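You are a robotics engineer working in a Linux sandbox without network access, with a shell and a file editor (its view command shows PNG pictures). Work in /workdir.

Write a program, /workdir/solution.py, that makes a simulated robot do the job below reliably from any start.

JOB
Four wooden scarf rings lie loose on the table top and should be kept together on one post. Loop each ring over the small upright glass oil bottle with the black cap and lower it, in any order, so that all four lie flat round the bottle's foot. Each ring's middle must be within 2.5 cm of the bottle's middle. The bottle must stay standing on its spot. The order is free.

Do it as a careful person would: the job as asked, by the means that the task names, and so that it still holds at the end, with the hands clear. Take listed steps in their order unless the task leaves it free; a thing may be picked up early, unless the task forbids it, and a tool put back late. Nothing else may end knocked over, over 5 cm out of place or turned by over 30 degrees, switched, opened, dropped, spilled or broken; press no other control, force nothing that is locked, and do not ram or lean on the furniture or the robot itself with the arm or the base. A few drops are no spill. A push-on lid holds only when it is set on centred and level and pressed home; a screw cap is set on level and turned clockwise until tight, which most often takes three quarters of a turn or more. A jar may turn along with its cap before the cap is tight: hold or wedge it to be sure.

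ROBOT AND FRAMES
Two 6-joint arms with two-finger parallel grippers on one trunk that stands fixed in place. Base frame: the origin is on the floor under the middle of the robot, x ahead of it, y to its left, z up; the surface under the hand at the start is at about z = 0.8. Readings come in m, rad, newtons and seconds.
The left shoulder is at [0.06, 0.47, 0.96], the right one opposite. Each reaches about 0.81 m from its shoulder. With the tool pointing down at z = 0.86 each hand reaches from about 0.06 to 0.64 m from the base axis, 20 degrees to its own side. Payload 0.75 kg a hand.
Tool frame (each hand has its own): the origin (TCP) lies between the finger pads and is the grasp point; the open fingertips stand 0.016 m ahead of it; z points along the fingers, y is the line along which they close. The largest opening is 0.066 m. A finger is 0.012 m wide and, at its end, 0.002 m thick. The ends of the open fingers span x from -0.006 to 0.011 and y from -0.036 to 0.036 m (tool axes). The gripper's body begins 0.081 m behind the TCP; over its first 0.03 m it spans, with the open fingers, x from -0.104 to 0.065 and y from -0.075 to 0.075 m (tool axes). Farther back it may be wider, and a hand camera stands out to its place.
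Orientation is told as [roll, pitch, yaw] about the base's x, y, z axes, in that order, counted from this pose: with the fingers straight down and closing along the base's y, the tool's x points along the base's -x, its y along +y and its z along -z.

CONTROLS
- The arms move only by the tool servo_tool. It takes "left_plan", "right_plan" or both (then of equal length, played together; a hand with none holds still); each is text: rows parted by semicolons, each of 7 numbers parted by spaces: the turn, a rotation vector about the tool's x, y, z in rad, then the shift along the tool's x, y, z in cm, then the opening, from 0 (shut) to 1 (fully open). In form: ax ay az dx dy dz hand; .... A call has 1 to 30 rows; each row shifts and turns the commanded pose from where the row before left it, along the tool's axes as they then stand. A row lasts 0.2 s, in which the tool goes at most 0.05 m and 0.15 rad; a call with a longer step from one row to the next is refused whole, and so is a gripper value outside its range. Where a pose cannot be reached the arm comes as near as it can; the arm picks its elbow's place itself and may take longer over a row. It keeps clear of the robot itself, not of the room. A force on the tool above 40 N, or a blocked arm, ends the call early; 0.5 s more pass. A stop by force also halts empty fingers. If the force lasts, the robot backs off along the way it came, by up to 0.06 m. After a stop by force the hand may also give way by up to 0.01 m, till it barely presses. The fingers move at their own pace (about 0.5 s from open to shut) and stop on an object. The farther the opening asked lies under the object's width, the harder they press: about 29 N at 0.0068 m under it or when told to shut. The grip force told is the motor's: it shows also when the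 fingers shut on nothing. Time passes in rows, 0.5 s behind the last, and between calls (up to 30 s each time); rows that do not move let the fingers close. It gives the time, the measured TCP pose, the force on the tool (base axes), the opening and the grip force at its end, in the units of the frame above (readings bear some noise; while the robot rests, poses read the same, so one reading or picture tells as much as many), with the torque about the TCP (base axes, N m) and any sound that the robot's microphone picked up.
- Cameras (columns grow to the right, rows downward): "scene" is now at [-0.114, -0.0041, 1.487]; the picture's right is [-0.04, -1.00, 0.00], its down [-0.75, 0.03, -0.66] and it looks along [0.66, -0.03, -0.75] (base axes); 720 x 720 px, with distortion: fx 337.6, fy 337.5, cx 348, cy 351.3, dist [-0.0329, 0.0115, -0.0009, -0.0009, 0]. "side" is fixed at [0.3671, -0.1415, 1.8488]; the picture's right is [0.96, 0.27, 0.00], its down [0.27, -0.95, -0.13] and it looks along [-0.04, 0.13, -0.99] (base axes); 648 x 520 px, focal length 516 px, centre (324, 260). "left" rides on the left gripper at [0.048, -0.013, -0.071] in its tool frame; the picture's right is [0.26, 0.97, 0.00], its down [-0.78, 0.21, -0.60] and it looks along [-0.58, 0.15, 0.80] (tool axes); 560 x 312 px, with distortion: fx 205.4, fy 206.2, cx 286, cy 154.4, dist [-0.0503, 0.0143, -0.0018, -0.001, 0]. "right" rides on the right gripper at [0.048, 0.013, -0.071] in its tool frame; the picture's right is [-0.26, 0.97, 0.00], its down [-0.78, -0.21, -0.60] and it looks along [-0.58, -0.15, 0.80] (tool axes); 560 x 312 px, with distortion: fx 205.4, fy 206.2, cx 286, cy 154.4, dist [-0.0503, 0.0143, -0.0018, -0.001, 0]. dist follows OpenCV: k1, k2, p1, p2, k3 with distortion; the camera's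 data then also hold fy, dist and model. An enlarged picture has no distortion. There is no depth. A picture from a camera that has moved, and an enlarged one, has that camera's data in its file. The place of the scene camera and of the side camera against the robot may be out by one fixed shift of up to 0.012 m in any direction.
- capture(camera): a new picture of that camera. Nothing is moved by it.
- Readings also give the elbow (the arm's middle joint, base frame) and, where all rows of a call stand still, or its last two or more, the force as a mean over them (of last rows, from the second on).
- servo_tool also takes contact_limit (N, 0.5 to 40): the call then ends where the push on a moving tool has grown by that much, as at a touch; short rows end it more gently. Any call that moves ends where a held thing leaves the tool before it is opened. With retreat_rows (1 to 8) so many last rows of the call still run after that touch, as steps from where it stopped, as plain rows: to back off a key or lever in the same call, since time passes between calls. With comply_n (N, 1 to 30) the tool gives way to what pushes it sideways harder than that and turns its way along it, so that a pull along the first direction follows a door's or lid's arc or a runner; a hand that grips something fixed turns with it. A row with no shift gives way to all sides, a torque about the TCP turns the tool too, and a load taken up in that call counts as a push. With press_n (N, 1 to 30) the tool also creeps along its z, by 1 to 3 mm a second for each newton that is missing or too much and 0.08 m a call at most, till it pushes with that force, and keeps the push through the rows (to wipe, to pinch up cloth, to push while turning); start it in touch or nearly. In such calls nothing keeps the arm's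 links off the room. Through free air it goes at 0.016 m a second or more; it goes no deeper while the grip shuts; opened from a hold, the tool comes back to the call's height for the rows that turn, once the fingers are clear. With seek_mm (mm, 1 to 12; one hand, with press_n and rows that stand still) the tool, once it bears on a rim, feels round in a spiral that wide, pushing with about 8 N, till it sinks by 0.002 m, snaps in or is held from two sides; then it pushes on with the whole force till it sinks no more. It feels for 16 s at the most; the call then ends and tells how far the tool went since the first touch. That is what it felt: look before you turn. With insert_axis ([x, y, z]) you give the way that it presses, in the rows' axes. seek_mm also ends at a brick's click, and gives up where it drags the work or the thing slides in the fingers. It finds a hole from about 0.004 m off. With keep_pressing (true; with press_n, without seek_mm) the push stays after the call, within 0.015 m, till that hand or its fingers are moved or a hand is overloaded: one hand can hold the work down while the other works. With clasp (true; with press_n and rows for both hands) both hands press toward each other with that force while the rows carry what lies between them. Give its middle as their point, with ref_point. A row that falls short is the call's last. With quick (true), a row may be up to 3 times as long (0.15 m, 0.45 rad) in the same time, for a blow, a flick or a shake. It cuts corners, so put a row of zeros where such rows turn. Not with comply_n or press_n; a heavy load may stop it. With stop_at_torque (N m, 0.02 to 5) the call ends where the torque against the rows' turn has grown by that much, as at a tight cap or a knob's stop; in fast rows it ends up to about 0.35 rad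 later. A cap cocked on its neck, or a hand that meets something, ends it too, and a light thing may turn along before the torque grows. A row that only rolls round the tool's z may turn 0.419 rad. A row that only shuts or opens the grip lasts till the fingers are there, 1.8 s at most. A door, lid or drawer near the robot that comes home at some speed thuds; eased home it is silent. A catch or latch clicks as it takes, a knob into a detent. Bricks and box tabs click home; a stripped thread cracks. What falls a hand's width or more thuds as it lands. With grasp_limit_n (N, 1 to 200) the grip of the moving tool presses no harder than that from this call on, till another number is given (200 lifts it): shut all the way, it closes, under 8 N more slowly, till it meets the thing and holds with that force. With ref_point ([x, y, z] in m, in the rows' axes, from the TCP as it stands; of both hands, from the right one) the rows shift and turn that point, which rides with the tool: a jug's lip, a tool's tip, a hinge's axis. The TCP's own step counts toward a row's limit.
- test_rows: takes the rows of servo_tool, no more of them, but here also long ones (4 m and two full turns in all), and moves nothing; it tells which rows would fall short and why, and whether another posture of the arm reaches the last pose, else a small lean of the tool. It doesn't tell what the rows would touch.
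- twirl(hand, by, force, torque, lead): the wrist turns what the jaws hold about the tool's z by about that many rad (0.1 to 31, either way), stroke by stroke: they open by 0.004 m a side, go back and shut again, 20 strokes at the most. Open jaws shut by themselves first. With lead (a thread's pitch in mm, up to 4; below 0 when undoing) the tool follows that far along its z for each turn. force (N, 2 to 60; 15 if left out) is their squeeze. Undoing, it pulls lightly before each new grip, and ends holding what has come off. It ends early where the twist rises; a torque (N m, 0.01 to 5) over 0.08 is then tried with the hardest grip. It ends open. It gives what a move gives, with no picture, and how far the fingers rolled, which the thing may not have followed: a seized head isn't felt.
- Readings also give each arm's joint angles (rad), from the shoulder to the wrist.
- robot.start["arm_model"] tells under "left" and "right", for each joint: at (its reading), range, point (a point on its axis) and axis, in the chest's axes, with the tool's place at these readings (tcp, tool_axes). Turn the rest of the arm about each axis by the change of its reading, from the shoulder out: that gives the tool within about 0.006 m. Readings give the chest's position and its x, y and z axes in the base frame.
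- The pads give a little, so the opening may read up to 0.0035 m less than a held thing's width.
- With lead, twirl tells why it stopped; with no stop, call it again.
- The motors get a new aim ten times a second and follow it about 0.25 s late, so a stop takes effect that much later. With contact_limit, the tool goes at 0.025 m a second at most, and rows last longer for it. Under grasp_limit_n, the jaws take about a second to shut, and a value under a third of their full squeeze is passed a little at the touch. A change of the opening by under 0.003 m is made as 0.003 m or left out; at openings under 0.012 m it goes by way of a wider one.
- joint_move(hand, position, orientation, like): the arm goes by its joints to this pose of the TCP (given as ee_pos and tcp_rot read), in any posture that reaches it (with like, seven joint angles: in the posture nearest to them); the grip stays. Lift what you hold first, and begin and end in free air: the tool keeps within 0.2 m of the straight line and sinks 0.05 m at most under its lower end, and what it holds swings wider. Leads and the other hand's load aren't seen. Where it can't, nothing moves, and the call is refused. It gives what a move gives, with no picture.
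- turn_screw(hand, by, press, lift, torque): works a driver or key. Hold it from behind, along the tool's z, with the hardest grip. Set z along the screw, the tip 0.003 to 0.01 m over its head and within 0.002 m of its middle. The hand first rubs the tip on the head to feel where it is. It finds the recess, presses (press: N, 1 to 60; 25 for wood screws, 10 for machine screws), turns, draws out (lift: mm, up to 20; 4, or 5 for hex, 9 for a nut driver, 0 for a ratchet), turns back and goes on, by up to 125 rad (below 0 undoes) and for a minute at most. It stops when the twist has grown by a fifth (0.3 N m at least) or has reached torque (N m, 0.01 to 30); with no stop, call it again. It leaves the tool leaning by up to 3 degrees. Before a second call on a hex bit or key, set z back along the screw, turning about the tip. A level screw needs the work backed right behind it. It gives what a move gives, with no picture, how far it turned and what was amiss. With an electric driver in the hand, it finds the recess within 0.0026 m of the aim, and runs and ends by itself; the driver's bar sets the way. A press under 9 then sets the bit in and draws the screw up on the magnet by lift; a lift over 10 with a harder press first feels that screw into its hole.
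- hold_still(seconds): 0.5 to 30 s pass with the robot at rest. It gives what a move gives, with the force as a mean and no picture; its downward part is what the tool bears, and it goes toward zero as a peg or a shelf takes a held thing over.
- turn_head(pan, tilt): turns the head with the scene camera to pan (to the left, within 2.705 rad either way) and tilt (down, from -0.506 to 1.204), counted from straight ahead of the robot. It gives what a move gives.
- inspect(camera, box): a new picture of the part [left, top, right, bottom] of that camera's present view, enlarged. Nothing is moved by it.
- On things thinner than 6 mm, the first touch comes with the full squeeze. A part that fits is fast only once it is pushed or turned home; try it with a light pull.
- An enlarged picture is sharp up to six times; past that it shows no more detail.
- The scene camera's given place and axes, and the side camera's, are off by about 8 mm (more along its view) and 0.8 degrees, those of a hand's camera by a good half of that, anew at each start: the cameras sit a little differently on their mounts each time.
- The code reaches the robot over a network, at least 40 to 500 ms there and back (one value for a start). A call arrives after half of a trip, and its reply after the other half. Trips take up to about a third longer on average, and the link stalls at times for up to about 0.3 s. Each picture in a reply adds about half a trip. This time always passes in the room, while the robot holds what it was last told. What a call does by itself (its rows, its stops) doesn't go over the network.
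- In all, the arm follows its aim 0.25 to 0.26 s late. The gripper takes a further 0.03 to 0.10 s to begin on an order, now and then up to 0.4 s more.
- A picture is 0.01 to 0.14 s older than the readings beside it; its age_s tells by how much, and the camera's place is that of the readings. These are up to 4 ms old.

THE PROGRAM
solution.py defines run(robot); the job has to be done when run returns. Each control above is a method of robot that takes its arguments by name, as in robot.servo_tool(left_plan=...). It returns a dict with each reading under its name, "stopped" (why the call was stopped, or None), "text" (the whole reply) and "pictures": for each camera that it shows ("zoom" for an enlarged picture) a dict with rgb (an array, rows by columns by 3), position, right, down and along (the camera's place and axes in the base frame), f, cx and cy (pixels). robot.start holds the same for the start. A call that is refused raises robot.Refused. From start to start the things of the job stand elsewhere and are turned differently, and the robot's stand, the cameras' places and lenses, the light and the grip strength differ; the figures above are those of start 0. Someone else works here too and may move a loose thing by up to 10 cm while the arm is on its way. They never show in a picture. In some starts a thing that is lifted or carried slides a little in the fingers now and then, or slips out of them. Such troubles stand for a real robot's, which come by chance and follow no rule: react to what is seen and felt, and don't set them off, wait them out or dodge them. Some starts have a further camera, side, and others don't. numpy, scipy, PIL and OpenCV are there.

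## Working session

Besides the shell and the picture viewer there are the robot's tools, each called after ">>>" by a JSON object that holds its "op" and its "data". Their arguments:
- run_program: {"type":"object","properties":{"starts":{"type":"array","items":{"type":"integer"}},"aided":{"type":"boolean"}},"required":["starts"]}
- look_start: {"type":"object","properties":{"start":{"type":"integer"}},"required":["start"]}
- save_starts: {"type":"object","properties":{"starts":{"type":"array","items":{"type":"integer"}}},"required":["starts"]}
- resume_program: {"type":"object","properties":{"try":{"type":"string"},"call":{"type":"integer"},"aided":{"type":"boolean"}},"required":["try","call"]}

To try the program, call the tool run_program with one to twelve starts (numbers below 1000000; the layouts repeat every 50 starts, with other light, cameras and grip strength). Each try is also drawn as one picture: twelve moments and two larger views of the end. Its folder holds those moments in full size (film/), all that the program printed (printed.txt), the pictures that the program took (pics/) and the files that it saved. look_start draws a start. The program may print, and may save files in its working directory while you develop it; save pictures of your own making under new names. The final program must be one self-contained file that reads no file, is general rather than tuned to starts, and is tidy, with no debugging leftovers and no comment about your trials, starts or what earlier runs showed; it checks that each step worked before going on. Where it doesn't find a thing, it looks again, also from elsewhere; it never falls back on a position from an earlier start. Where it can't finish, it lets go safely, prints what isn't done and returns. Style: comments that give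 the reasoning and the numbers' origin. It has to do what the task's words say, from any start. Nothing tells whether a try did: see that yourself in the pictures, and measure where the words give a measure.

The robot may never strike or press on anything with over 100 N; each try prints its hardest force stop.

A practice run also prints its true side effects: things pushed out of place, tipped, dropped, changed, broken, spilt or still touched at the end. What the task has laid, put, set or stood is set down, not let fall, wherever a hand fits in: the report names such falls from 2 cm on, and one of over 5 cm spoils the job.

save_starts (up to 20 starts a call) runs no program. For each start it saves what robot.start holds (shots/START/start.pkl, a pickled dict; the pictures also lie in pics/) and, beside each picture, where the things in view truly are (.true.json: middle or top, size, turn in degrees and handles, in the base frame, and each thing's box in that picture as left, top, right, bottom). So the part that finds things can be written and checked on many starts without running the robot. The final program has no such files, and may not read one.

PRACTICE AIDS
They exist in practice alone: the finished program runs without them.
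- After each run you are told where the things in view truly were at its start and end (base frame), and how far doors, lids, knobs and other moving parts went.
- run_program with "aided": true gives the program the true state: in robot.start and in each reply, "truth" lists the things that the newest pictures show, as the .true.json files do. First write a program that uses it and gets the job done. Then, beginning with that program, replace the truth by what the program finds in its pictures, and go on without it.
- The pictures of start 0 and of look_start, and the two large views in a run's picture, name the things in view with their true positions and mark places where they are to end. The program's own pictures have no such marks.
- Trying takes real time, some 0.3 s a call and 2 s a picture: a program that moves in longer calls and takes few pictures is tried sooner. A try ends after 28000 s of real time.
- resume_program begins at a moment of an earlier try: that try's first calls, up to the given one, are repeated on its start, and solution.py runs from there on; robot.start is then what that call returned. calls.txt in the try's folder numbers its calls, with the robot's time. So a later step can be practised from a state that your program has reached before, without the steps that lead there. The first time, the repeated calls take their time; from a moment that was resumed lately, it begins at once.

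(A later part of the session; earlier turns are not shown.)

View /workdir/dev/m1.png

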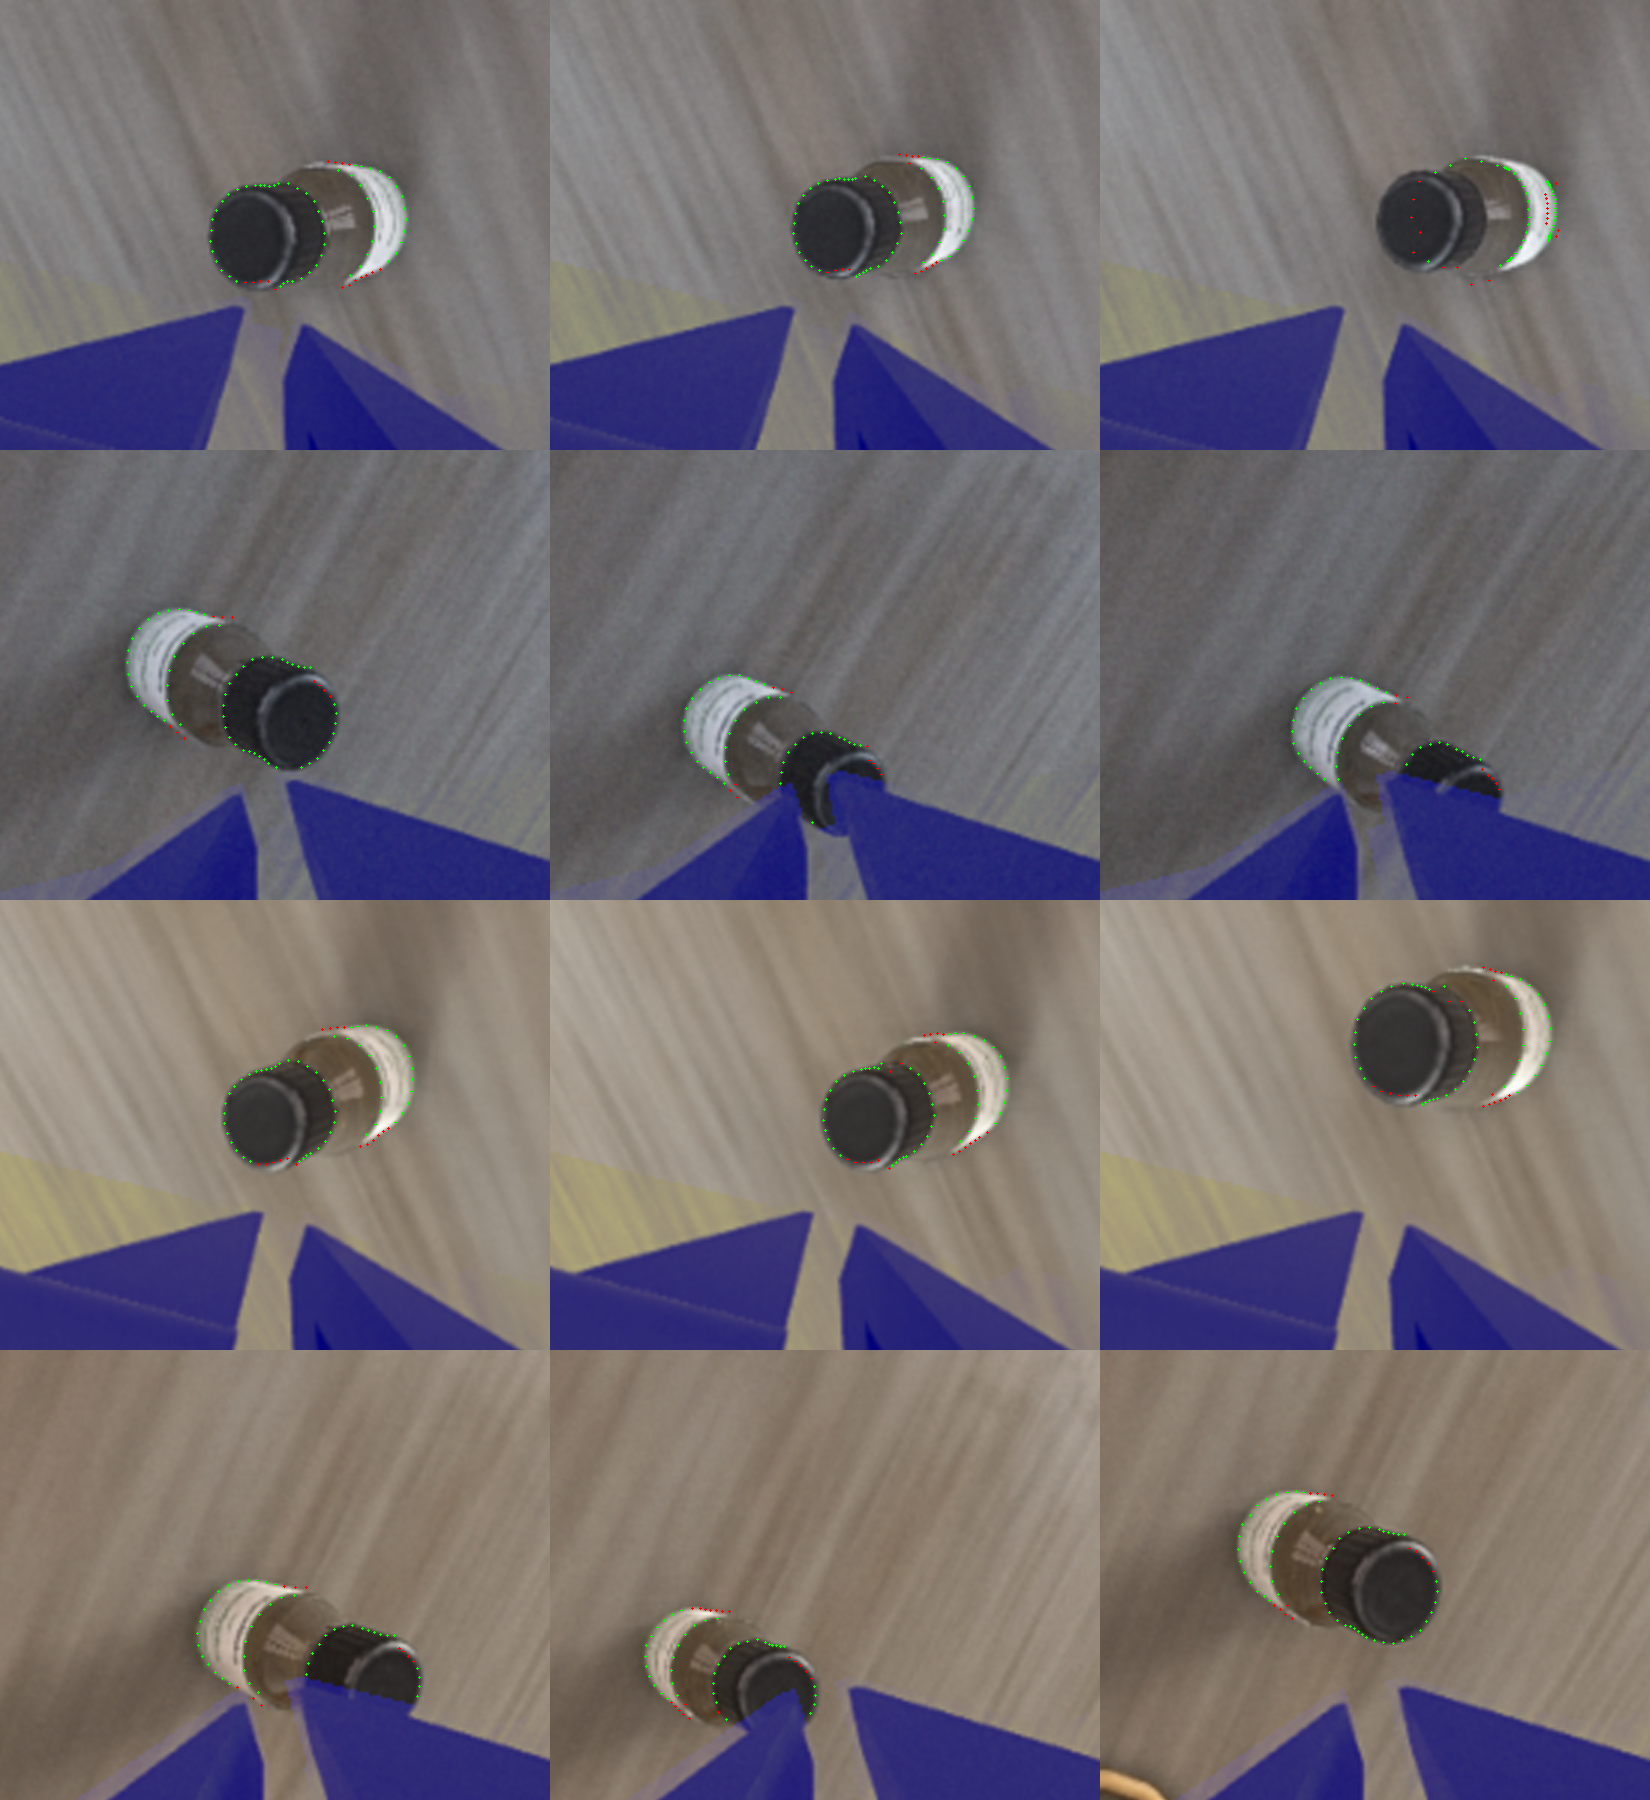

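```bash
cd /workdir && ls -la . dev runs && cat dev/core.py
```

```text
.:
total 36
drwxr-xr-x  7 agent agent 4096 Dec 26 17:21 .
drwxr-xr-x 22 root  root  4096 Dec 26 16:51 ..
drwxr-xr-x  2 agent agent 4096 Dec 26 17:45 dev
drwxr-xr-x  2 agent agent 4096 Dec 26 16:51 pics
drwxr-xr-x  9 agent agent 4096 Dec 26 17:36 runs
drwxr-xr-x 42 agent agent 4096 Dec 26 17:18 shots
-rw-r--r--  1 agent agent 5241 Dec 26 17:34 solution.py
drwxr-xr-x  3 agent agent 4096 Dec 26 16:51 start0

dev:
total 5060
drwxr-xr-x 2 agent agent    4096 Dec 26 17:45 .
drwxr-xr-x 7 agent agent    4096 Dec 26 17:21 ..
-rw-r--r-- 1 agent agent    2332 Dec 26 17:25 base.py
-rw-r--r-- 1 agent agent   21078 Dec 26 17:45 core.py
-rw-r--r-- 1 agent agent     943 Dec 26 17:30 fitarm.py
-rw-r--r-- 1 agent agent     831 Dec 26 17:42 fitarm2.py
-rw-r--r-- 1 agent agent    1192 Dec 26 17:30 kin.py
-rw-r--r-- 1 agent agent 2514408 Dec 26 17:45 m1.png
-rw-r--r-- 1 agent agent  478561 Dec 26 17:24 m2.png
-rw-r--r-- 1 agent agent 2098981 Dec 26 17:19 m3.png
-rw-r--r-- 1 agent agent     443 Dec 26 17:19 mont.py
-rw-r--r-- 1 agent agent    1657 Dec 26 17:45 rec.py
-rw-r--r-- 1 agent agent     632 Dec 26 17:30 showlog.py
-rw-r--r-- 1 agent agent     623 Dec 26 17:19 summ.py
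-rw-r--r-- 1 agent agent    1879 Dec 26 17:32 t1.py
-rw-r--r-- 1 agent agent    3651 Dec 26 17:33 t2.py
-rw-r--r-- 1 agent agent    1599 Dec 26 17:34 t3.py
-rw-r--r-- 1 agent agent    1628 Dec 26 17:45 t4.py
-rw-r--r-- 1 agent agent    3988 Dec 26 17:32 vis.py

runs:
total 36
drwxr-xr-x 9 agent agent 4096 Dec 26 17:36 .
drwxr-xr-x 7 agent agent 4096 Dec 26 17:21 ..
drwxr-xr-x 4 agent agent 4096 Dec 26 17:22 003_start0
drwxr-xr-x 4 agent agent 4096 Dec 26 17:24 004_start0
drwxr-xr-x 4 agent agent 4096 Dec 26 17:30 005_start0
drwxr-xr-x 4 agent agent 4096 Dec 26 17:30 005_start2
drwxr-xr-x 4 agent agent 4096 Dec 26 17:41 006_start1
drwxr-xr-x 4 agent agent 4096 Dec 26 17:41 006_start11
drwxr-xr-x 4 agent agent 4096 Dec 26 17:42 006_start5
import cv2
import numpy as np
from scipy.spatial.transform import Rotation

UP = np.array([0.0, 0.0, 1.0])
TABLE_Z = 0.8
RING_R = 0.0278
RING_FLAT = RING_R * np.cos(np.pi / 12)
TUBE_R = 0.0035
BOTTLE_R, BOTTLE_H = 0.0164, 0.083
LABEL_Z = (0.0065, 0.040)
CAP_R, CAP_Z = 0.0116, (0.0655, 0.082)
FULL_OPENING = 0.066
TIP = np.array([0.0045, 0.0, 0.0155])
TOOL_DOWN = np.diag([-1.0, 1.0, -1.0])


def unit(v):
    return v / np.maximum(np.linalg.norm(v, axis=-1, keepdims=True), 1e-12)


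def turn(vector):
    return Rotation.from_rotvec(vector).as_matrix()


def turn_vector(matrix):
    return Rotation.from_matrix(matrix).as_rotvec()


def level(v):
    return np.asarray(v) * [1.0, 1.0, 0.0]


def heading(angle):
    return np.array([np.cos(angle), np.sin(angle), 0.0])


def slope(axis):
    return np.arccos(np.clip(abs(axis[2]), 0.0, 1.0))


class View:
    def __init__(self, picture, eye=None, axes=None):
        self.rgb = picture["rgb"].astype(np.float32)
        self.eye = np.array(picture["position"], float) if eye is None else eye
        self.axes = np.c_[picture["right"], picture["down"], picture["along"]] if axes is None else axes
        self.focal = np.array([picture["f"], picture.get("fy", picture["f"])])
        self.centre = np.array([picture["cx"], picture["cy"]]) - 0.5
        self.dist = np.array(picture.get("dist", np.zeros(5)))
        self.hidden = np.zeros(self.rgb.shape[:2], np.uint8)

    def project(self, points):
        local = (np.asarray(points) - self.eye) @ self.axes
        depth = np.maximum(local[..., 2], 1e-3)
        x, y = local[..., 0] / depth, local[..., 1] / depth
        k1, k2, p1, p2, k3 = self.dist
        r2 = np.minimum(x * x + y * y, 4.0)
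        gain = 1 + r2 * (k1 + r2 * (k2 + r2 * k3))
        bent = [x * gain + 2 * p1 * x * y + p2 * (r2 + 2 * x * x),
                y * gain + 2 * p2 * x * y + p1 * (r2 + 2 * y * y)]
        return np.stack(bent, -1) * self.focal + self.centre

    def sample(self, image, points):
        pixels = self.project(points).astype(np.float32)
        return cv2.remap(image, pixels[..., 0], pixels[..., 1], cv2.INTER_LINEAR,
                         borderMode=cv2.BORDER_CONSTANT, borderValue=(np.nan,) * 4)

    def hide(self, points):
        outline = cv2.convexHull(np.clip(self.project(points), -5000, 5000).astype(np.int32))
        cv2.fillConvexPoly(self.hidden, outline, 1)

    def masked(self, image):
        return np.where(self.hidden > 0, np.nan, image).astype(np.float32)

    def brightness(self):
        return self.masked(np.log(cv2.GaussianBlur(self.rgb.mean(2), (0, 0), 0.8) + 8))

    def warmth(self, around):
        rgb = cv2.GaussianBlur(self.rgb, (0, 0), 0.8)
        angles = np.linspace(0, 2 * np.pi, 60, endpoint=False)
        spots = around + np.array([[r * heading(a) for a in angles] for r in (0.04, 0.06, 0.08, 0.11)])
        red, blue = (self.sample(self.masked(rgb[..., c]), spots).ravel() for c in (0, 2))
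        seen = np.isfinite(red)
        if seen.sum() < 20:
            red, blue = rgb[..., 0].ravel(), rgb[..., 2].ravel()
        else:
            red, blue = red[seen], blue[seen]
        lit = red >= 0.8 * np.median(red)
        ratio = np.median(red[lit] / (blue[lit] + 1))
        return self.masked((rgb[..., 0] - ratio * rgb[..., 2]) / (np.median(red[lit]) + 1))

    def box_around(self, points):
        height, width = self.hidden.shape
        pixels = self.project(points)
        low = np.clip(pixels.min(0), 0, [width - 40, height - 40])
        high = np.clip(pixels.max(0), low + 40, [width, height])
        return [int(v) for v in (*low, *high)]


STEP = 0.00025


def profiles(view, image, points, normals, half_steps):
    offsets = np.arange(-half_steps, half_steps + 1) * STEP
    return view.sample(image, points[:, None] + normals[:, None] * offsets[:, None])


def rises(profile, span):
    windows = np.lib.stride_tricks.sliding_window_view(profile, span, axis=1).mean(2)
    return windows[:, span + 1:] - windows[:, :-span - 1]


def best_offsets(scores):
    reach = scores.shape[1] // 2
    known = np.isfinite(scores)
    scores = np.where(known, scores, 0.0)
    best = scores.argmax(1)
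    rows = np.arange(len(scores))
    before, after = np.maximum(best - 1, 0), np.minimum(best + 1, 2 * reach)
    peak, left, right = scores[rows, best], scores[rows, before], scores[rows, after]
    inside = (np.abs(best - reach) < reach) & known[rows, before] & known[rows, after]
    fine = 0.5 * (right - left) / np.maximum(2 * peak - left - right, 1e-9)
    return (best - reach + fine) * STEP, peak * inside, known[:, reach]


def fit_pose(measure, origin, axes, spread, reaches):
    first_origin, first_axes = origin, axes
    stiffness = (0.0005 / np.asarray(spread)) ** 2
    for reach in reaches:
        points, normals, offsets, weights, in_view = measure(origin, axes, int(round(reach / STEP)))
        design = np.c_[normals, np.cross(points - origin, normals)]
        drift = np.r_[origin - first_origin, turn_vector(axes @ first_axes.T)]
        change = np.zeros(6)
        for _ in range(6):
            misses = offsets - design @ change
            trust = weights / (1 + (4 * misses / reach) ** 2)
            change = np.linalg.solve(design.T @ (design * trust[:, None]) + np.diag(stiffness),
                                     design.T @ (trust * offsets) - stiffness * drift)
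        origin, axes = origin + change[:3], turn(change[3:]) @ axes
    agree = (weights > 0.3) * np.exp(-(misses / 0.0008) ** 2)
    return Fit(origin, axes, agree.sum() / max(in_view.sum(), 1), in_view.mean(), (points + normals * offsets[:, None], agree, in_view))


class Fit:
    def __init__(self, origin, axes, match, seen, debug=None):
        self.origin, self.axes, self.match, self.seen, self.debug = origin, axes, match, seen, debug

    def good(self, match, seen):
        return self.match >= match and self.seen >= seen

    def merit(self):
        return self.match * self.seen


def ring_line():
    corners = RING_R * np.array([heading(k * np.pi / 6) for k in range(13)])
    sides = corners[1:] - corners[:-1]
    points = corners[:-1, None] + sides[:, None] * np.array([0.14, 0.38, 0.62, 0.86])[:, None]
    return points.reshape(-1, 3), np.repeat(unit(sides), 4, axis=0)


RING_POINTS, RING_TANGENTS = ring_line()


def fit_ring(view, warmth, centre, axes, spread, reaches=(0.008, 0.005, 0.003, 0.002, 0.002)):
    half, span = int(round(TUBE_R / STEP)), 7

    def measure(origin, rotation, reach):
        points = origin + RING_POINTS @ rotation.T
        across = unit(np.cross(RING_TANGENTS @ rotation.T, points - view.eye))
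        rise = rises(profiles(view, warmth, points, across, reach + half + span), span)
        scores = np.sqrt(np.maximum(rise[:, :-2 * half], 0) * np.maximum(-rise[:, 2 * half:], 0))
        offsets, strength, in_view = best_offsets(scores)
        usual = max(np.percentile(strength[in_view], 75) if in_view.any() else 0.0, 0.1)
        return points, across, offsets, np.clip(1.6 * strength / usual - 0.4, 0, 1), in_view

    return fit_pose(measure, centre, axes, spread, reaches)


def table_grid(centre, half_x, half_y):
    x, y = np.meshgrid(np.arange(-half_x, half_x + 1), np.arange(-half_y, half_y + 1), indexing="ij")
    return centre + 0.001 * np.dstack([x, y, 0 * x])


def peaks(scores, grid, count, apart):
    scores = np.nan_to_num(scores)
    found = []
    for _ in range(count):
        at = np.unravel_index(scores.argmax(), scores.shape)
        if scores[at] <= 0:
            break
        found.append((grid[at], scores[at]))
        scores[np.linalg.norm(grid - grid[at], axis=2) < apart] = 0
    return found


def find_rings(view, centre, half_x, half_y, count, spread):
    warmth = view.warmth(centre)
    grid = table_grid(centre, half_x + 40, half_y + 40)
    top_view = np.nan_to_num(view.sample(warmth, grid))
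    off_line = np.abs(np.hypot(*np.mgrid[-40:41, -40:41]) - 1000 * RING_FLAT)
    on, beside = off_line < 4, (off_line > 6) & (off_line < 11)
    scores = cv2.filter2D(np.clip(top_view, -0.1, 0.5), -1, np.float32(on / on.sum() - beside / beside.sum()))
    rings = []
    for spot, score in peaks(scores[40:-40, 40:-40], grid[40:-40, 40:-40], count, 0.02):
        if score > 0.03:
            tries = [fit_ring(view, warmth, spot, turn(UP * yaw), spread) for yaw in np.radians([0, 10, 20])]
            rings.append(max(tries, key=Fit.merit))
    return rings


def bottle_outline(eye, foot, axes):
    local_eye = (eye - foot) @ axes
    facing, distance = np.arctan2(local_eye[1], local_eye[0]), np.hypot(*local_eye[:2])
    points, tangents, outward, signs = [], [], [], []

    def add(radius, height, angle, tangent, out, sign):
        points.append(radius * heading(facing + angle) + height * UP)
        tangents.append(tangent)
        outward.append(out)
        signs.append(sign)

    def arc(radius, height, angles, out, sign):
        for angle in angles:
            add(radius, height, angle, heading(facing + angle + np.pi / 2), out, sign)

    for radius, (low, high), sign in ((CAP_R, CAP_Z, 1), (BOTTLE_R, LABEL_Z, -1)):
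        rim = np.arccos(min(radius / max(distance, 1e-6), 0.9))
        for angle in (rim, -rim):
            for height in np.linspace(low + 0.002, high - 0.002, 6):
                add(radius, height, angle, UP, heading(facing + angle), sign)
        arc(radius, low, np.linspace(-0.9, 0.9, 12) * rim, -UP, sign)
        if sign > 0:
            arc(radius - 0.0004, high, np.linspace(rim + 0.1, 2 * np.pi - rim - 0.1, 16), UP, sign)
        else:
            arc(radius, high, np.linspace(-0.8, 0.8, 10) * rim, UP, sign)
    points, tangents, outward = (np.array(v) for v in (points, tangents, outward))
    normals = unit(np.cross(tangents, points - local_eye))
    normals *= np.sign((normals * outward).sum(1))[:, None]
    return foot + points @ axes.T, normals @ axes.T, np.array(signs)


def fit_bottle(view, image, foot, axes, spread, reaches=(0.004, 0.003, 0.002, 0.0015, 0.0015)):
    def measure(origin, rotation, reach):
        points, normals, signs = bottle_outline(view.eye, origin - rotation[:, 2] * CAP_Z[0], rotation)
        offsets, strength, in_view = best_offsets(
            signs[:, None] * rises(profiles(view, image, points, normals, reach + 4), 4))
        return points, normals, offsets, np.clip(strength / 0.25 - 0.2, 0, 1), in_view

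    fit = fit_pose(measure, foot + axes[:, 2] * CAP_Z[0], axes, spread, reaches)
    fit.origin = fit.origin - fit.axes[:, 2] * CAP_Z[0]
    return fit


def bottle_image(view, around):
    rings = np.nan_to_num(view.warmth(around)) > 0.2
    rings = cv2.dilate(cv2.morphologyEx(rings.astype(np.uint8), cv2.MORPH_OPEN, np.ones((3, 3))), np.ones((5, 5)))
    return np.where(rings > 0, np.nan, view.brightness()).astype(np.float32)


def find_bottle(view, near, half, spread):
    image = bottle_image(view, near)
    points, normals, signs = bottle_outline(view.eye, near, np.eye(3))
    grid = table_grid(np.zeros(3), half, half)[::2, ::2]
    moved = points + grid.reshape(-1, 1, 3)
    contrast = signs * (view.sample(image, moved + 0.0025 * normals) - view.sample(image, moved - 0.0025 * normals))
    scores = np.clip(np.nan_to_num(contrast), -0.4, 0.4).mean(1).reshape(grid.shape[:2])
    fits = [fit_bottle(view, image, near + shift, np.eye(3), spread) for shift, _ in peaks(scores, grid, 3, 0.005)]
    return max(fits, key=Fit.merit, default=Fit(near, np.eye(3), 0.0, 0.0))


def finger_outline(opening):
    points, tangents = [], []
    for side in (-1, 1):
        near = np.array([0.0097, side * opening / 2, TIP[2]])
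        far = np.array([-0.0006, side * (opening / 2 - 0.0002), TIP[2]])
        back = near + 0.03 * np.array([0.204, side * 0.43, -1])
        face = far + 0.03 * np.array([-0.33, side * 0.084, -1])
        for a, b, parts in ((back, near, np.linspace(0, 0.88, 12)), (near, far, np.linspace(0.25, 0.75, 6)),
                            (far, face, np.linspace(0.1, 1, 12))):
            points += list(a + parts[:, None] * (b - a))
            tangents += [side * unit(b - a)] * len(parts)
    return np.array(points), np.array(tangents)


def fit_fingers(view, opening):
    image = view.brightness()
    outline, tangents = finger_outline(opening)
    outward = unit(np.cross(outline - view.eye, tangents))
    across = np.arange(-0.014, 0.0141, 0.001)
    shifts = np.stack(np.meshgrid(across, across, np.arange(-0.018, 0.0181, 0.003)), -1).reshape(-1, 3) @ view.axes.T
    moved = outline + shifts[:, None]
    contrast = view.sample(image, moved + 0.001 * outward) - view.sample(image, moved - 0.001 * outward)
    shift = shifts[np.clip(np.nan_to_num(contrast), -0.4, 0.4).mean(1).argmax()]
    image = np.exp(image)
    image /= np.median(image)

    def measure(origin, rotation, reach):
        points = origin + (outline - view.eye) @ rotation.T
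        normals = unit(np.cross(points - view.eye, tangents @ rotation.T))
        offsets, strength, in_view = best_offsets(rises(profiles(view, image, points, normals, reach + 3), 3))
        return points, normals, offsets, np.clip(strength / 0.1, 0, 1), in_view

    return fit_pose(measure, view.eye + shift, np.eye(3), [0.02] * 3 + [0.015] * 3, (0.003, 0.002, 0.001, 0.001))


FINGER_SECTIONS = ((0.000, -0.0015, 0.0105, -0.0008, 0.0012),
                   (0.042, -0.0160, 0.0200, 0.0020, 0.0195),
                   (0.052, -0.0200, 0.0300, 0.0020, 0.0270),
                   (0.072, -0.0280, 0.0320, 0.0040, 0.0300))


def finger_pieces(opening):
    for side in (-1, 1):
        cuts = [[(x, side * (opening / 2 + y), TIP[2] - back) for x in (x0, x1) for y in (y0, y1)]
                for back, x0, x1, y0, y1 in FINGER_SECTIONS]
        for lower, upper in zip(cuts, cuts[1:]):
            yield np.array(lower + upper)


class Arm:
    JOINTS = [0, 1, 3, 4, 5, 6]

    def __init__(self, robot, name):
        self.robot, self.name = robot, name
        start = robot.start
        model = start["arm_model"][name]
        chest, chest_axes = np.array(start["chest position"]), np.array(start["chest axes"])
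        self.home_joints = np.array(model["at"])[self.JOINTS]
        self.limits = np.array(model["range"])[self.JOINTS]
        self.pivots = chest + np.array(model["point"])[self.JOINTS] @ chest_axes
        self.hinges = unit(np.array(model["axis"])[self.JOINTS] @ chest_axes)
        self.home_tcp = chest + np.array(model["tcp"]) @ chest_axes
        self.home_axes = turn(turn_vector((np.array(model["tool_axes"]) @ chest_axes).T))
        self.shoulder = self.pivots[1]
        self.side = np.sign(self.shoulder[1])
        self.skew = np.eye(3)
        self.play = np.zeros(6)
        self.read(start)
        self.asked_opening = FULL_OPENING
        self.lens = start["pictures"][name]
        view = View(self.lens)
        self.given_mount = ((view.eye - self.tcp) @ self.read_axes, self.read_axes.T @ view.axes)
        self.mount, self.calibrated = self.given_mount, False
        self.calibrate(self.lens)

    def read(self, reply):
        self.reply = reply
        self.tcp = np.array(reply[self.name + "_ee_pos"])
        self.read_axes = Rotation.from_euler("xyz", reply[self.name + "_tcp_rot"]).as_matrix() @ TOOL_DOWN
        self.opening = reply[self.name + "_grip_width"]
        self.joints = self.solve(self.tcp, self.read_axes, np.array(reply[self.name + "_joint angles"])[self.JOINTS])[0]

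    @property
    def axes(self):
        return self.skew @ self.read_axes

    @property
    def tip(self):
        return self.tcp + self.axes @ TIP

    def forward(self, joints):
        rotation, shift, pivots, hinges = np.eye(3), np.zeros(3), [], []
        steps = turn(self.hinges * (joints - self.home_joints)[:, None])
        for pivot, hinge, step in zip(self.pivots, self.hinges, steps):
            pivots.append(rotation @ pivot + shift)
            hinges.append(rotation @ hinge)
            shift = shift + rotation @ (pivot - step @ pivot)
            rotation = rotation @ step
        tcp = rotation @ self.home_tcp + shift
        return tcp, rotation @ self.home_axes, np.c_[np.cross(hinges, tcp - np.array(pivots)), hinges].T

    def solve(self, tcp, axes, joints):
        for _ in range(40):
            at, turned, jacobian = self.forward(joints)
            error = np.r_[tcp - at, turn_vector(axes @ turned.T)]
            if np.abs(error).max() < 1e-5:
                return joints, True
            step = np.linalg.solve(jacobian.T @ jacobian + 1e-6 * np.eye(6), jacobian.T @ error)
            joints = np.clip(joints + step * min(1.0, 0.4 / np.abs(step).max()), *self.limits.T)
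        return joints, False

    def posture(self, tip, axes):
        outward = unit(level(tip - self.shoulder))
        waist = np.arctan2(-self.side * outward[1], outward[0])
        inward = level(axes[:, 1]) * -self.side
        roll = np.pi / 2 + self.side * np.arctan2(np.cross(outward, inward)[2], outward @ inward)
        roll = (roll + np.pi) % (2 * np.pi) - np.pi
        return self.solve(tip - axes @ TIP, self.skew.T @ axes, np.array([waist, 0.2, 1.6, 0.0, 1.0, roll]))

    def leaning(self, inward, lean):
        z = inward * np.sin(lean) - UP * np.cos(lean)
        y = -self.side * (inward * np.cos(lean) + UP * np.sin(lean))
        return np.c_[np.cross(y, z), y, z]

    @staticmethod
    def dead_band(joints):
        low = [-0.0022, -0.012 - 0.030 * max(0.0, np.sin(joints[1])), -0.007, 0, -0.003, 0]
        return np.array(low), np.array([0.0022, 0.014, 0.007, 0, 0.003, 0])

    def move(self, tip=None, axes=None, opening=None, pace=0.025, rest=2, far=False, **options):
        tip = self.tip if tip is None else tip
        axes = self.axes if axes is None else axes
        if opening is not None:
            self.asked_opening = opening
        goal_tcp, goal_axes = tip - axes @ TIP, self.skew.T @ axes
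        goal = self.posture(tip, axes)[0] if far else self.solve(goal_tcp, goal_axes, self.joints)[0]
        count = int(np.ceil(max(np.linalg.norm(goal_tcp - self.tcp) / pace,
                                np.linalg.norm(turn_vector(self.read_axes.T @ goal_axes)) / 0.1,
                                np.abs(goal - self.joints).max() / 0.12, 1)))
        joints, play = self.joints, self.play
        commands = [self.forward(joints + play)[:2]]
        for part in np.arange(1, count + 1) / count:
            guess = self.joints + part * (goal - self.joints)
            ahead = self.solve(self.tcp + part * (goal_tcp - self.tcp), self.forward(guess)[1], guess)[0]
            low, high = self.dead_band(ahead)
            change = (ahead - joints) * count
            wanted = np.where(change > 0.0012, high, np.where(change < -0.0012, low, np.clip(play, low, high)))
            if np.abs(wanted - play).max() > 0.01:
                commands.append(self.forward(joints + wanted)[:2])
            joints, play = ahead, wanted
            commands.append(self.forward(joints + play)[:2])
        rows = [np.r_[turn_vector(a[1].T @ b[1]), 100 * (b[0] - a[0]) @ a[1]] for a, b in zip(commands, commands[1:])]
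        stopped = self.send(rows + [np.zeros(6)] * rest, **options)
        self.play = np.zeros(6) if stopped else np.clip(joints + play - self.joints, *self.dead_band(self.joints))
        return stopped

    def send(self, rows, **options):
        hand = self.asked_opening / FULL_OPENING
        lines = [" ".join(f"{v:.5f}" for v in (*row, hand)) for row in rows]
        for first in range(0, len(lines), 30):
            plan = {self.name + "_plan": "; ".join(lines[first:first + 30])}
            self.read(self.robot.servo_tool(**plan, **options))
            if self.reply["stopped"]:
                break
        return self.reply["stopped"]

    def grip(self, opening):
        self.asked_opening = opening
        return self.send([np.zeros(6)] * 3)

    def calibrate(self, picture):
        eye, axes = self.given_mount
        fit = fit_fingers(View(picture, eye, axes), self.opening)
        if fit.good(0.75, 0.9):
            self.mount = (eye + (eye - fit.origin) @ fit.axes, fit.axes.T @ axes)
            self.calibrated = True
        return fit

    def view(self, picture):
        view = View(picture, self.tcp + self.axes @ self.mount[0], self.axes @ self.mount[1])
        for piece in finger_pieces(self.opening):
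            view.hide(self.tcp + piece @ self.axes.T)
        return view

    def look(self, at=None, size=0.0):
        if at is None:
            return self.view(self.robot.capture(camera=self.name)["pictures"][self.name])
        whole = self.view(self.lens)
        corners = np.reshape(at, (-1, 1, 3)) + size * np.r_[whole.axes.T[:2], -whole.axes.T[:2]]
        box = whole.box_around(corners.reshape(-1, 3))
        return self.view(self.robot.inspect(camera=self.name, box=box)["pictures"]["zoom"])

    def trim(self, fit):
        correction = turn(np.cross(fit.axes[:, 2], UP))
        self.skew = correction @ self.skew
        fit.origin = self.tcp + correction @ (fit.origin - self.tcp)
        fit.axes = correction @ fit.axes
```

```bash
cd /workdir && cat dev/rec.py && cat dev/t4.py && cat dev/showlog.py && cat dev/mont.py && cat solution.py | head -80
```

```text
# ---- development only: recorder ----
import pickle as _pickle, traceback as _tb
_LOG = []
_ARMS = {}


class _Recorder:
    def __init__(self, robot):
        self._r = robot
        self.start = robot.start
        self.Refused = robot.Refused

    def __getattr__(self, name):
        f = getattr(self._r, name)

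        def call(**kw):
            r = f(**kw)
            _LOG.append(dict(kind='call', name=name, kw=kw, r=r))
            return r
        return call


_view0 = Arm.view
def _view(self, picture):
    v = _view0(self, picture)
    if picture is not self.lens:
        _LOG.append(dict(kind='view', h=self.name, pic=picture, eye=v.eye, axes=v.axes, tcp=self.tcp, tool=self.axes,
                         read_axes=self.read_axes, opening=self.opening, mount=self.mount, hidden=v.hidden, clock=self.reply['clock']))
    return v
Arm.view = _view

_move0 = Arm.move
def _move(self, tip=None, axes=None, *a, **kw):
    t = self.tip if tip is None else np.array(tip)
    R = self.axes if axes is None else axes
    s = _move0(self, tip, axes, *a, **kw)
    print(f"   {self.reply['clock']:6.1f} {self.name} to {t.round(4)} err {((self.tip - t) * 1000).round(1)} "
          f"{np.degrees(turn_vector(self.axes @ R.T)).round(1)} q {self.joints.round(2)} F {self.reply[self.name + '_wrist_force']} w {self.opening} {(s or '')[:90]}")
    return s
Arm.move = _move

_run0 = run
def run(robot):
    np.set_printoptions(suppress=True, linewidth=200)
    try:
        _run0(_Recorder(robot))
    except Exception:
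        _tb.print_exc()
        print(_tb.format_exc())
    _pickle.dump(dict(start=robot.start, log=_LOG), open('log.pkl', 'wb'))
import pickle,sys,numpy as np,time
sys.path.insert(0,'dev'); from core import *
np.set_printoptions(precision=2,suppress=True,linewidth=200)
class Rb: pass
M=[]
for i in range(40):
    rb=Rb(); rb.start=pickle.load(open(f'shots/{i}/start.pkl','rb'))
    for h in ('left','right'):
        t=time.time(); a=Arm(rb,h); f=a.calibrate(a.lens); M.append(f.match)
        if i in (0,2): print(i,h,f.match,f.seen,(a.mount[0]-a.given_mount[0])*1000,time.time()-t)
print(np.sort(M)[:10])
ims=[]
for run in ('runs/005_start0','runs/005_start2'):
    D=pickle.load(open(run+'/log.pkl','rb')); rb=Rb(); rb.start=D['start']; arms={h:Arm(rb,h) for h in ('left','right')}
    B=np.array([t['centre'] for t in rb.start['truth'] if 'bottle' in t['name']][0]);B[2]=0.8
    for l in D['log']:
        if l['kind']!='pic' or l['tag'] not in('overB','rand'): continue
        a=arms[l['h']]; a.read(l['r'])
        if np.linalg.norm((a.tip-B)[:2])>0.08: continue
        v=a.view(l['pic']); t=time.time(); f=find_bottle(v,B,30,[.02]*3+[.1,.1,.001])
        C=turn(np.cross(f.axes[:,2],UP)); o=a.tcp+C@(f.origin-a.tcp)
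        print(l['h'],'%.2f %.2f'%(f.match,f.seen),(o-B)*1000,np.degrees(turn_vector(C)),'%.2f'%(time.time()-t))
        im=l['pic']['rgb'][...,::-1].copy(); im[v.hidden>0,0]=120; im=cv2.resize(im,None,fx=3,fy=3,interpolation=cv2.INTER_CUBIC)
        for p,g,s in zip(v.project(f.debug[0]),*f.debug[1:]):
            if s: cv2.circle(im,tuple(np.round(p*3+1).astype(int)),1,(0,255,0) if g>0.5 else (0,0,255),-1)
        ims.append(im[:450,600:1150])
cv2.imwrite('dev/m1.png',np.vstack([np.hstack(ims[k:k+3]) for k in (0,6,12,18)]))
import pickle,sys,cv2,numpy as np
L=pickle.load(open(sys.argv[1]+'/log.pkl','rb'))['log']
P=[l for l in L if l['kind']=='pic']
sel=eval(sys.argv[3]) if len(sys.argv)>3 else range(len(P))
ims=[]
for i in sel:
    l=P[i]; im=l['pic']['rgb'][...,::-1].copy()
    if im.shape[:2]!=(312,560):
        o=np.zeros((312,560,3),np.uint8); o[:,:312]=cv2.resize(im,(312,312),interpolation=cv2.INTER_AREA); im=o
    cv2.putText(im,f"{i} {l['h']} {l['tag']}",(5,20),0,0.6,(0,255,255),2); ims.append(im)
while len(ims)%3: ims.append(ims[0]*0)
cv2.imwrite(sys.argv[2],np.vstack([np.hstack(ims[k:k+3]) for k in range(0,len(ims),3)]))
print(len(P))
import pickle, sys, cv2, numpy as np
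ids=[int(a) for a in sys.argv[3:]]
cam=sys.argv[1]
ims=[]
for i in ids:
    s=pickle.load(open(f'shots/{i}/start.pkl','rb'))
    im=s['pictures'][cam]['rgb'][...,::-1].copy()
    if cam=='scene': im=im[150:510]
    cv2.putText(im,str(i),(5,20),0,0.7,(0,255,255),2)
    ims.append(im)
n=2 if cam!='x' else 3
rows=[np.hstack(ims[k:k+n]) for k in range(0,len(ims),n)]
cv2.imwrite(sys.argv[2],np.vstack(rows))
import numpy as np, time, pickle
from scipy.spatial.transform import Rotation as Rot
R0=np.diag([-1.,1,-1])
LOG=[]
def pose(r,h):
    return np.array(r[h+'_ee_pos']), Rot.from_euler('xyz',r[h+'_tcp_rot']).as_matrix()@R0
class A:
    def __init__(s,robot,h):
        s.robot=robot;s.h=h;s.p,s.R=pose(robot.start,h);s.g=1;s.r=robot.start
        s.sh=np.array([0.06,0.47 if h=='left' else -0.47,0.96])
    def go(s,p1,Rb=None,g=None,step=0.03,ang=0.12,hold=2,tag='',**kw):
        if Rb is None: Rb=s.R
        if g is None: g=s.g
        p1=np.array(p1,float)
        rv=Rot.from_matrix(s.R.T@Rb).as_rotvec()
        n=int(max(1,np.ceil(np.linalg.norm(p1-s.p)/step),np.ceil(np.linalg.norm(rv)/ang)))
        out=[];R=s.R
        for i in range(n):
            d=R.T@(p1-s.p)/n*100
            out.append(' '.join('%.5f'%v for v in [*(rv/n),*d,g]))
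            R=R@Rot.from_rotvec(rv/n).as_matrix()
        out+=['0 0 0 0 0 0 %.3f'%g]*hold
        for k in range(0,len(out),30):
            r=s.robot.servo_tool(**{s.h+'_plan':'; '.join(out[k:k+30])},**kw)
        s.p=p1;s.R=Rb;s.g=g;s.r=r
        LOG.append(dict(kind='move',h=s.h,p=p1,R=Rb,g=g,r=r,tag=tag))
        p,R=pose(r,s.h)
        print(s.h,tag,r['clock'],'cmd',p1.round(4),'err',((p-p1)*1000).round(1),np.degrees(Rot.from_matrix(R@Rb.T).as_rotvec()).round(1),'F',r[s.h+'_wrist_force'],'w',r[s.h+'_grip_width'],r[s.h+'_grasp_force'],r['stopped'])
        return r
    def look(s,tag='',cam=None,box=None):
        cam=cam or s.h
        r=s.robot.capture(camera=cam) if box is None else s.robot.inspect(camera=cam,box=box)
        LOG.append(dict(kind='pic',h=s.h,cam=cam,r=s.r,pic=list(r['pictures'].values())[0],truth=r.get('truth'),tag=tag,box=box))
        return LOG[-1]['pic']
    def lean(s,target,t,side,az=0):
        u=np.array(target)-s.sh;u[2]=0;u/=np.linalg.norm(u);u=Rot.from_euler('z',az).apply(u)
        up=np.array([0,0,1.])
        z=u*np.sin(t)-up*np.cos(t); y=side*(u*np.cos(t)+up*np.sin(t))
        return u,np.c_[np.cross(y,z),y,z]
def save(robot):
    pickle.dump(dict(start=robot.start,log=LOG),open('log.pkl','wb'))
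def zoombox(pic,X,half):
    d=np.array(X)-pic['position'];z=d@pic['along']
    u=pic['cx']+pic['f']*(d@pic['right'])/z;v=pic['cy']+pic['f']*(d@pic['down'])/z
    h=half*pic['f']/z
    return [int(u-h),int(v-h),int(u+h),int(v+h)]
import numpy as np
from scipy.spatial.transform import Rotation as Rot
R0=np.diag([-1.,1,-1])
J6=[0,1,3,4,5,6]
class Kin:
    def __init__(s,start,h):
        m=start['arm_model'][h]; c=np.array(start['chest position']); C=np.array(start['chest axes']).T
        s.q0=np.array(m['at'])[J6]; s.lim=np.array(m['range'])[J6]
        s.pt=np.array(m['point'])[J6]@C.T+c; ax=np.array(m['axis'])[J6]@C.T; s.ax=ax/np.linalg.norm(ax,axis=1)[:,None]
        s.p0=C@np.array(m['tcp'])+c; s.R0=Rot.from_matrix(C@np.array(m['tool_axes']).T).as_matrix()
    def fk(s,q):
        R=np.eye(3);t=np.zeros(3);P=[];A=[]
        for i in range(6):
            P.append(R@s.pt[i]+t);A.append(R@s.ax[i])
            Ri=Rot.from_rotvec(s.ax[i]*(q[i]-s.q0[i])).as_matrix()
            t=t+R@(s.pt[i]-Ri@s.pt[i]);R=R@Ri
        p=R@s.p0+t;P=np.array(P);A=np.array(A)
        return p,R@s.R0,np.vstack([np.cross(A,p-P).T,A.T]),P
    def ik(s,p,R,q):
        q=np.array(q,float)
        for _ in range(30):
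            p1,R1,J,_=s.fk(q)
            e=np.r_[p-p1,Rot.from_matrix(R@R1.T).as_rotvec()]
            if np.abs(e).max()<1e-6: break
            q+=np.linalg.solve(J.T@J+1e-7*np.eye(6),J.T@e)
        return q
def run(robot):
    T=robot.start['truth']
    B=np.array([t['centre'] for t in T if 'bottle' in t['name']][0]); B[2]=0.8
    rings=[np.array(t['centre']) for t in T if 'ring' in t['name']]
    arms={h:A(robot,h) for h in ('left','right')}
    for h,a in arms.items():
        sg=np.sign(a.sh[1]); P=np.array([0.38,0.47*sg,1.03]); u,R=a.lean(P,np.radians(20),-sg)
        a.go(P,R,tag='park',g=0.3)
```

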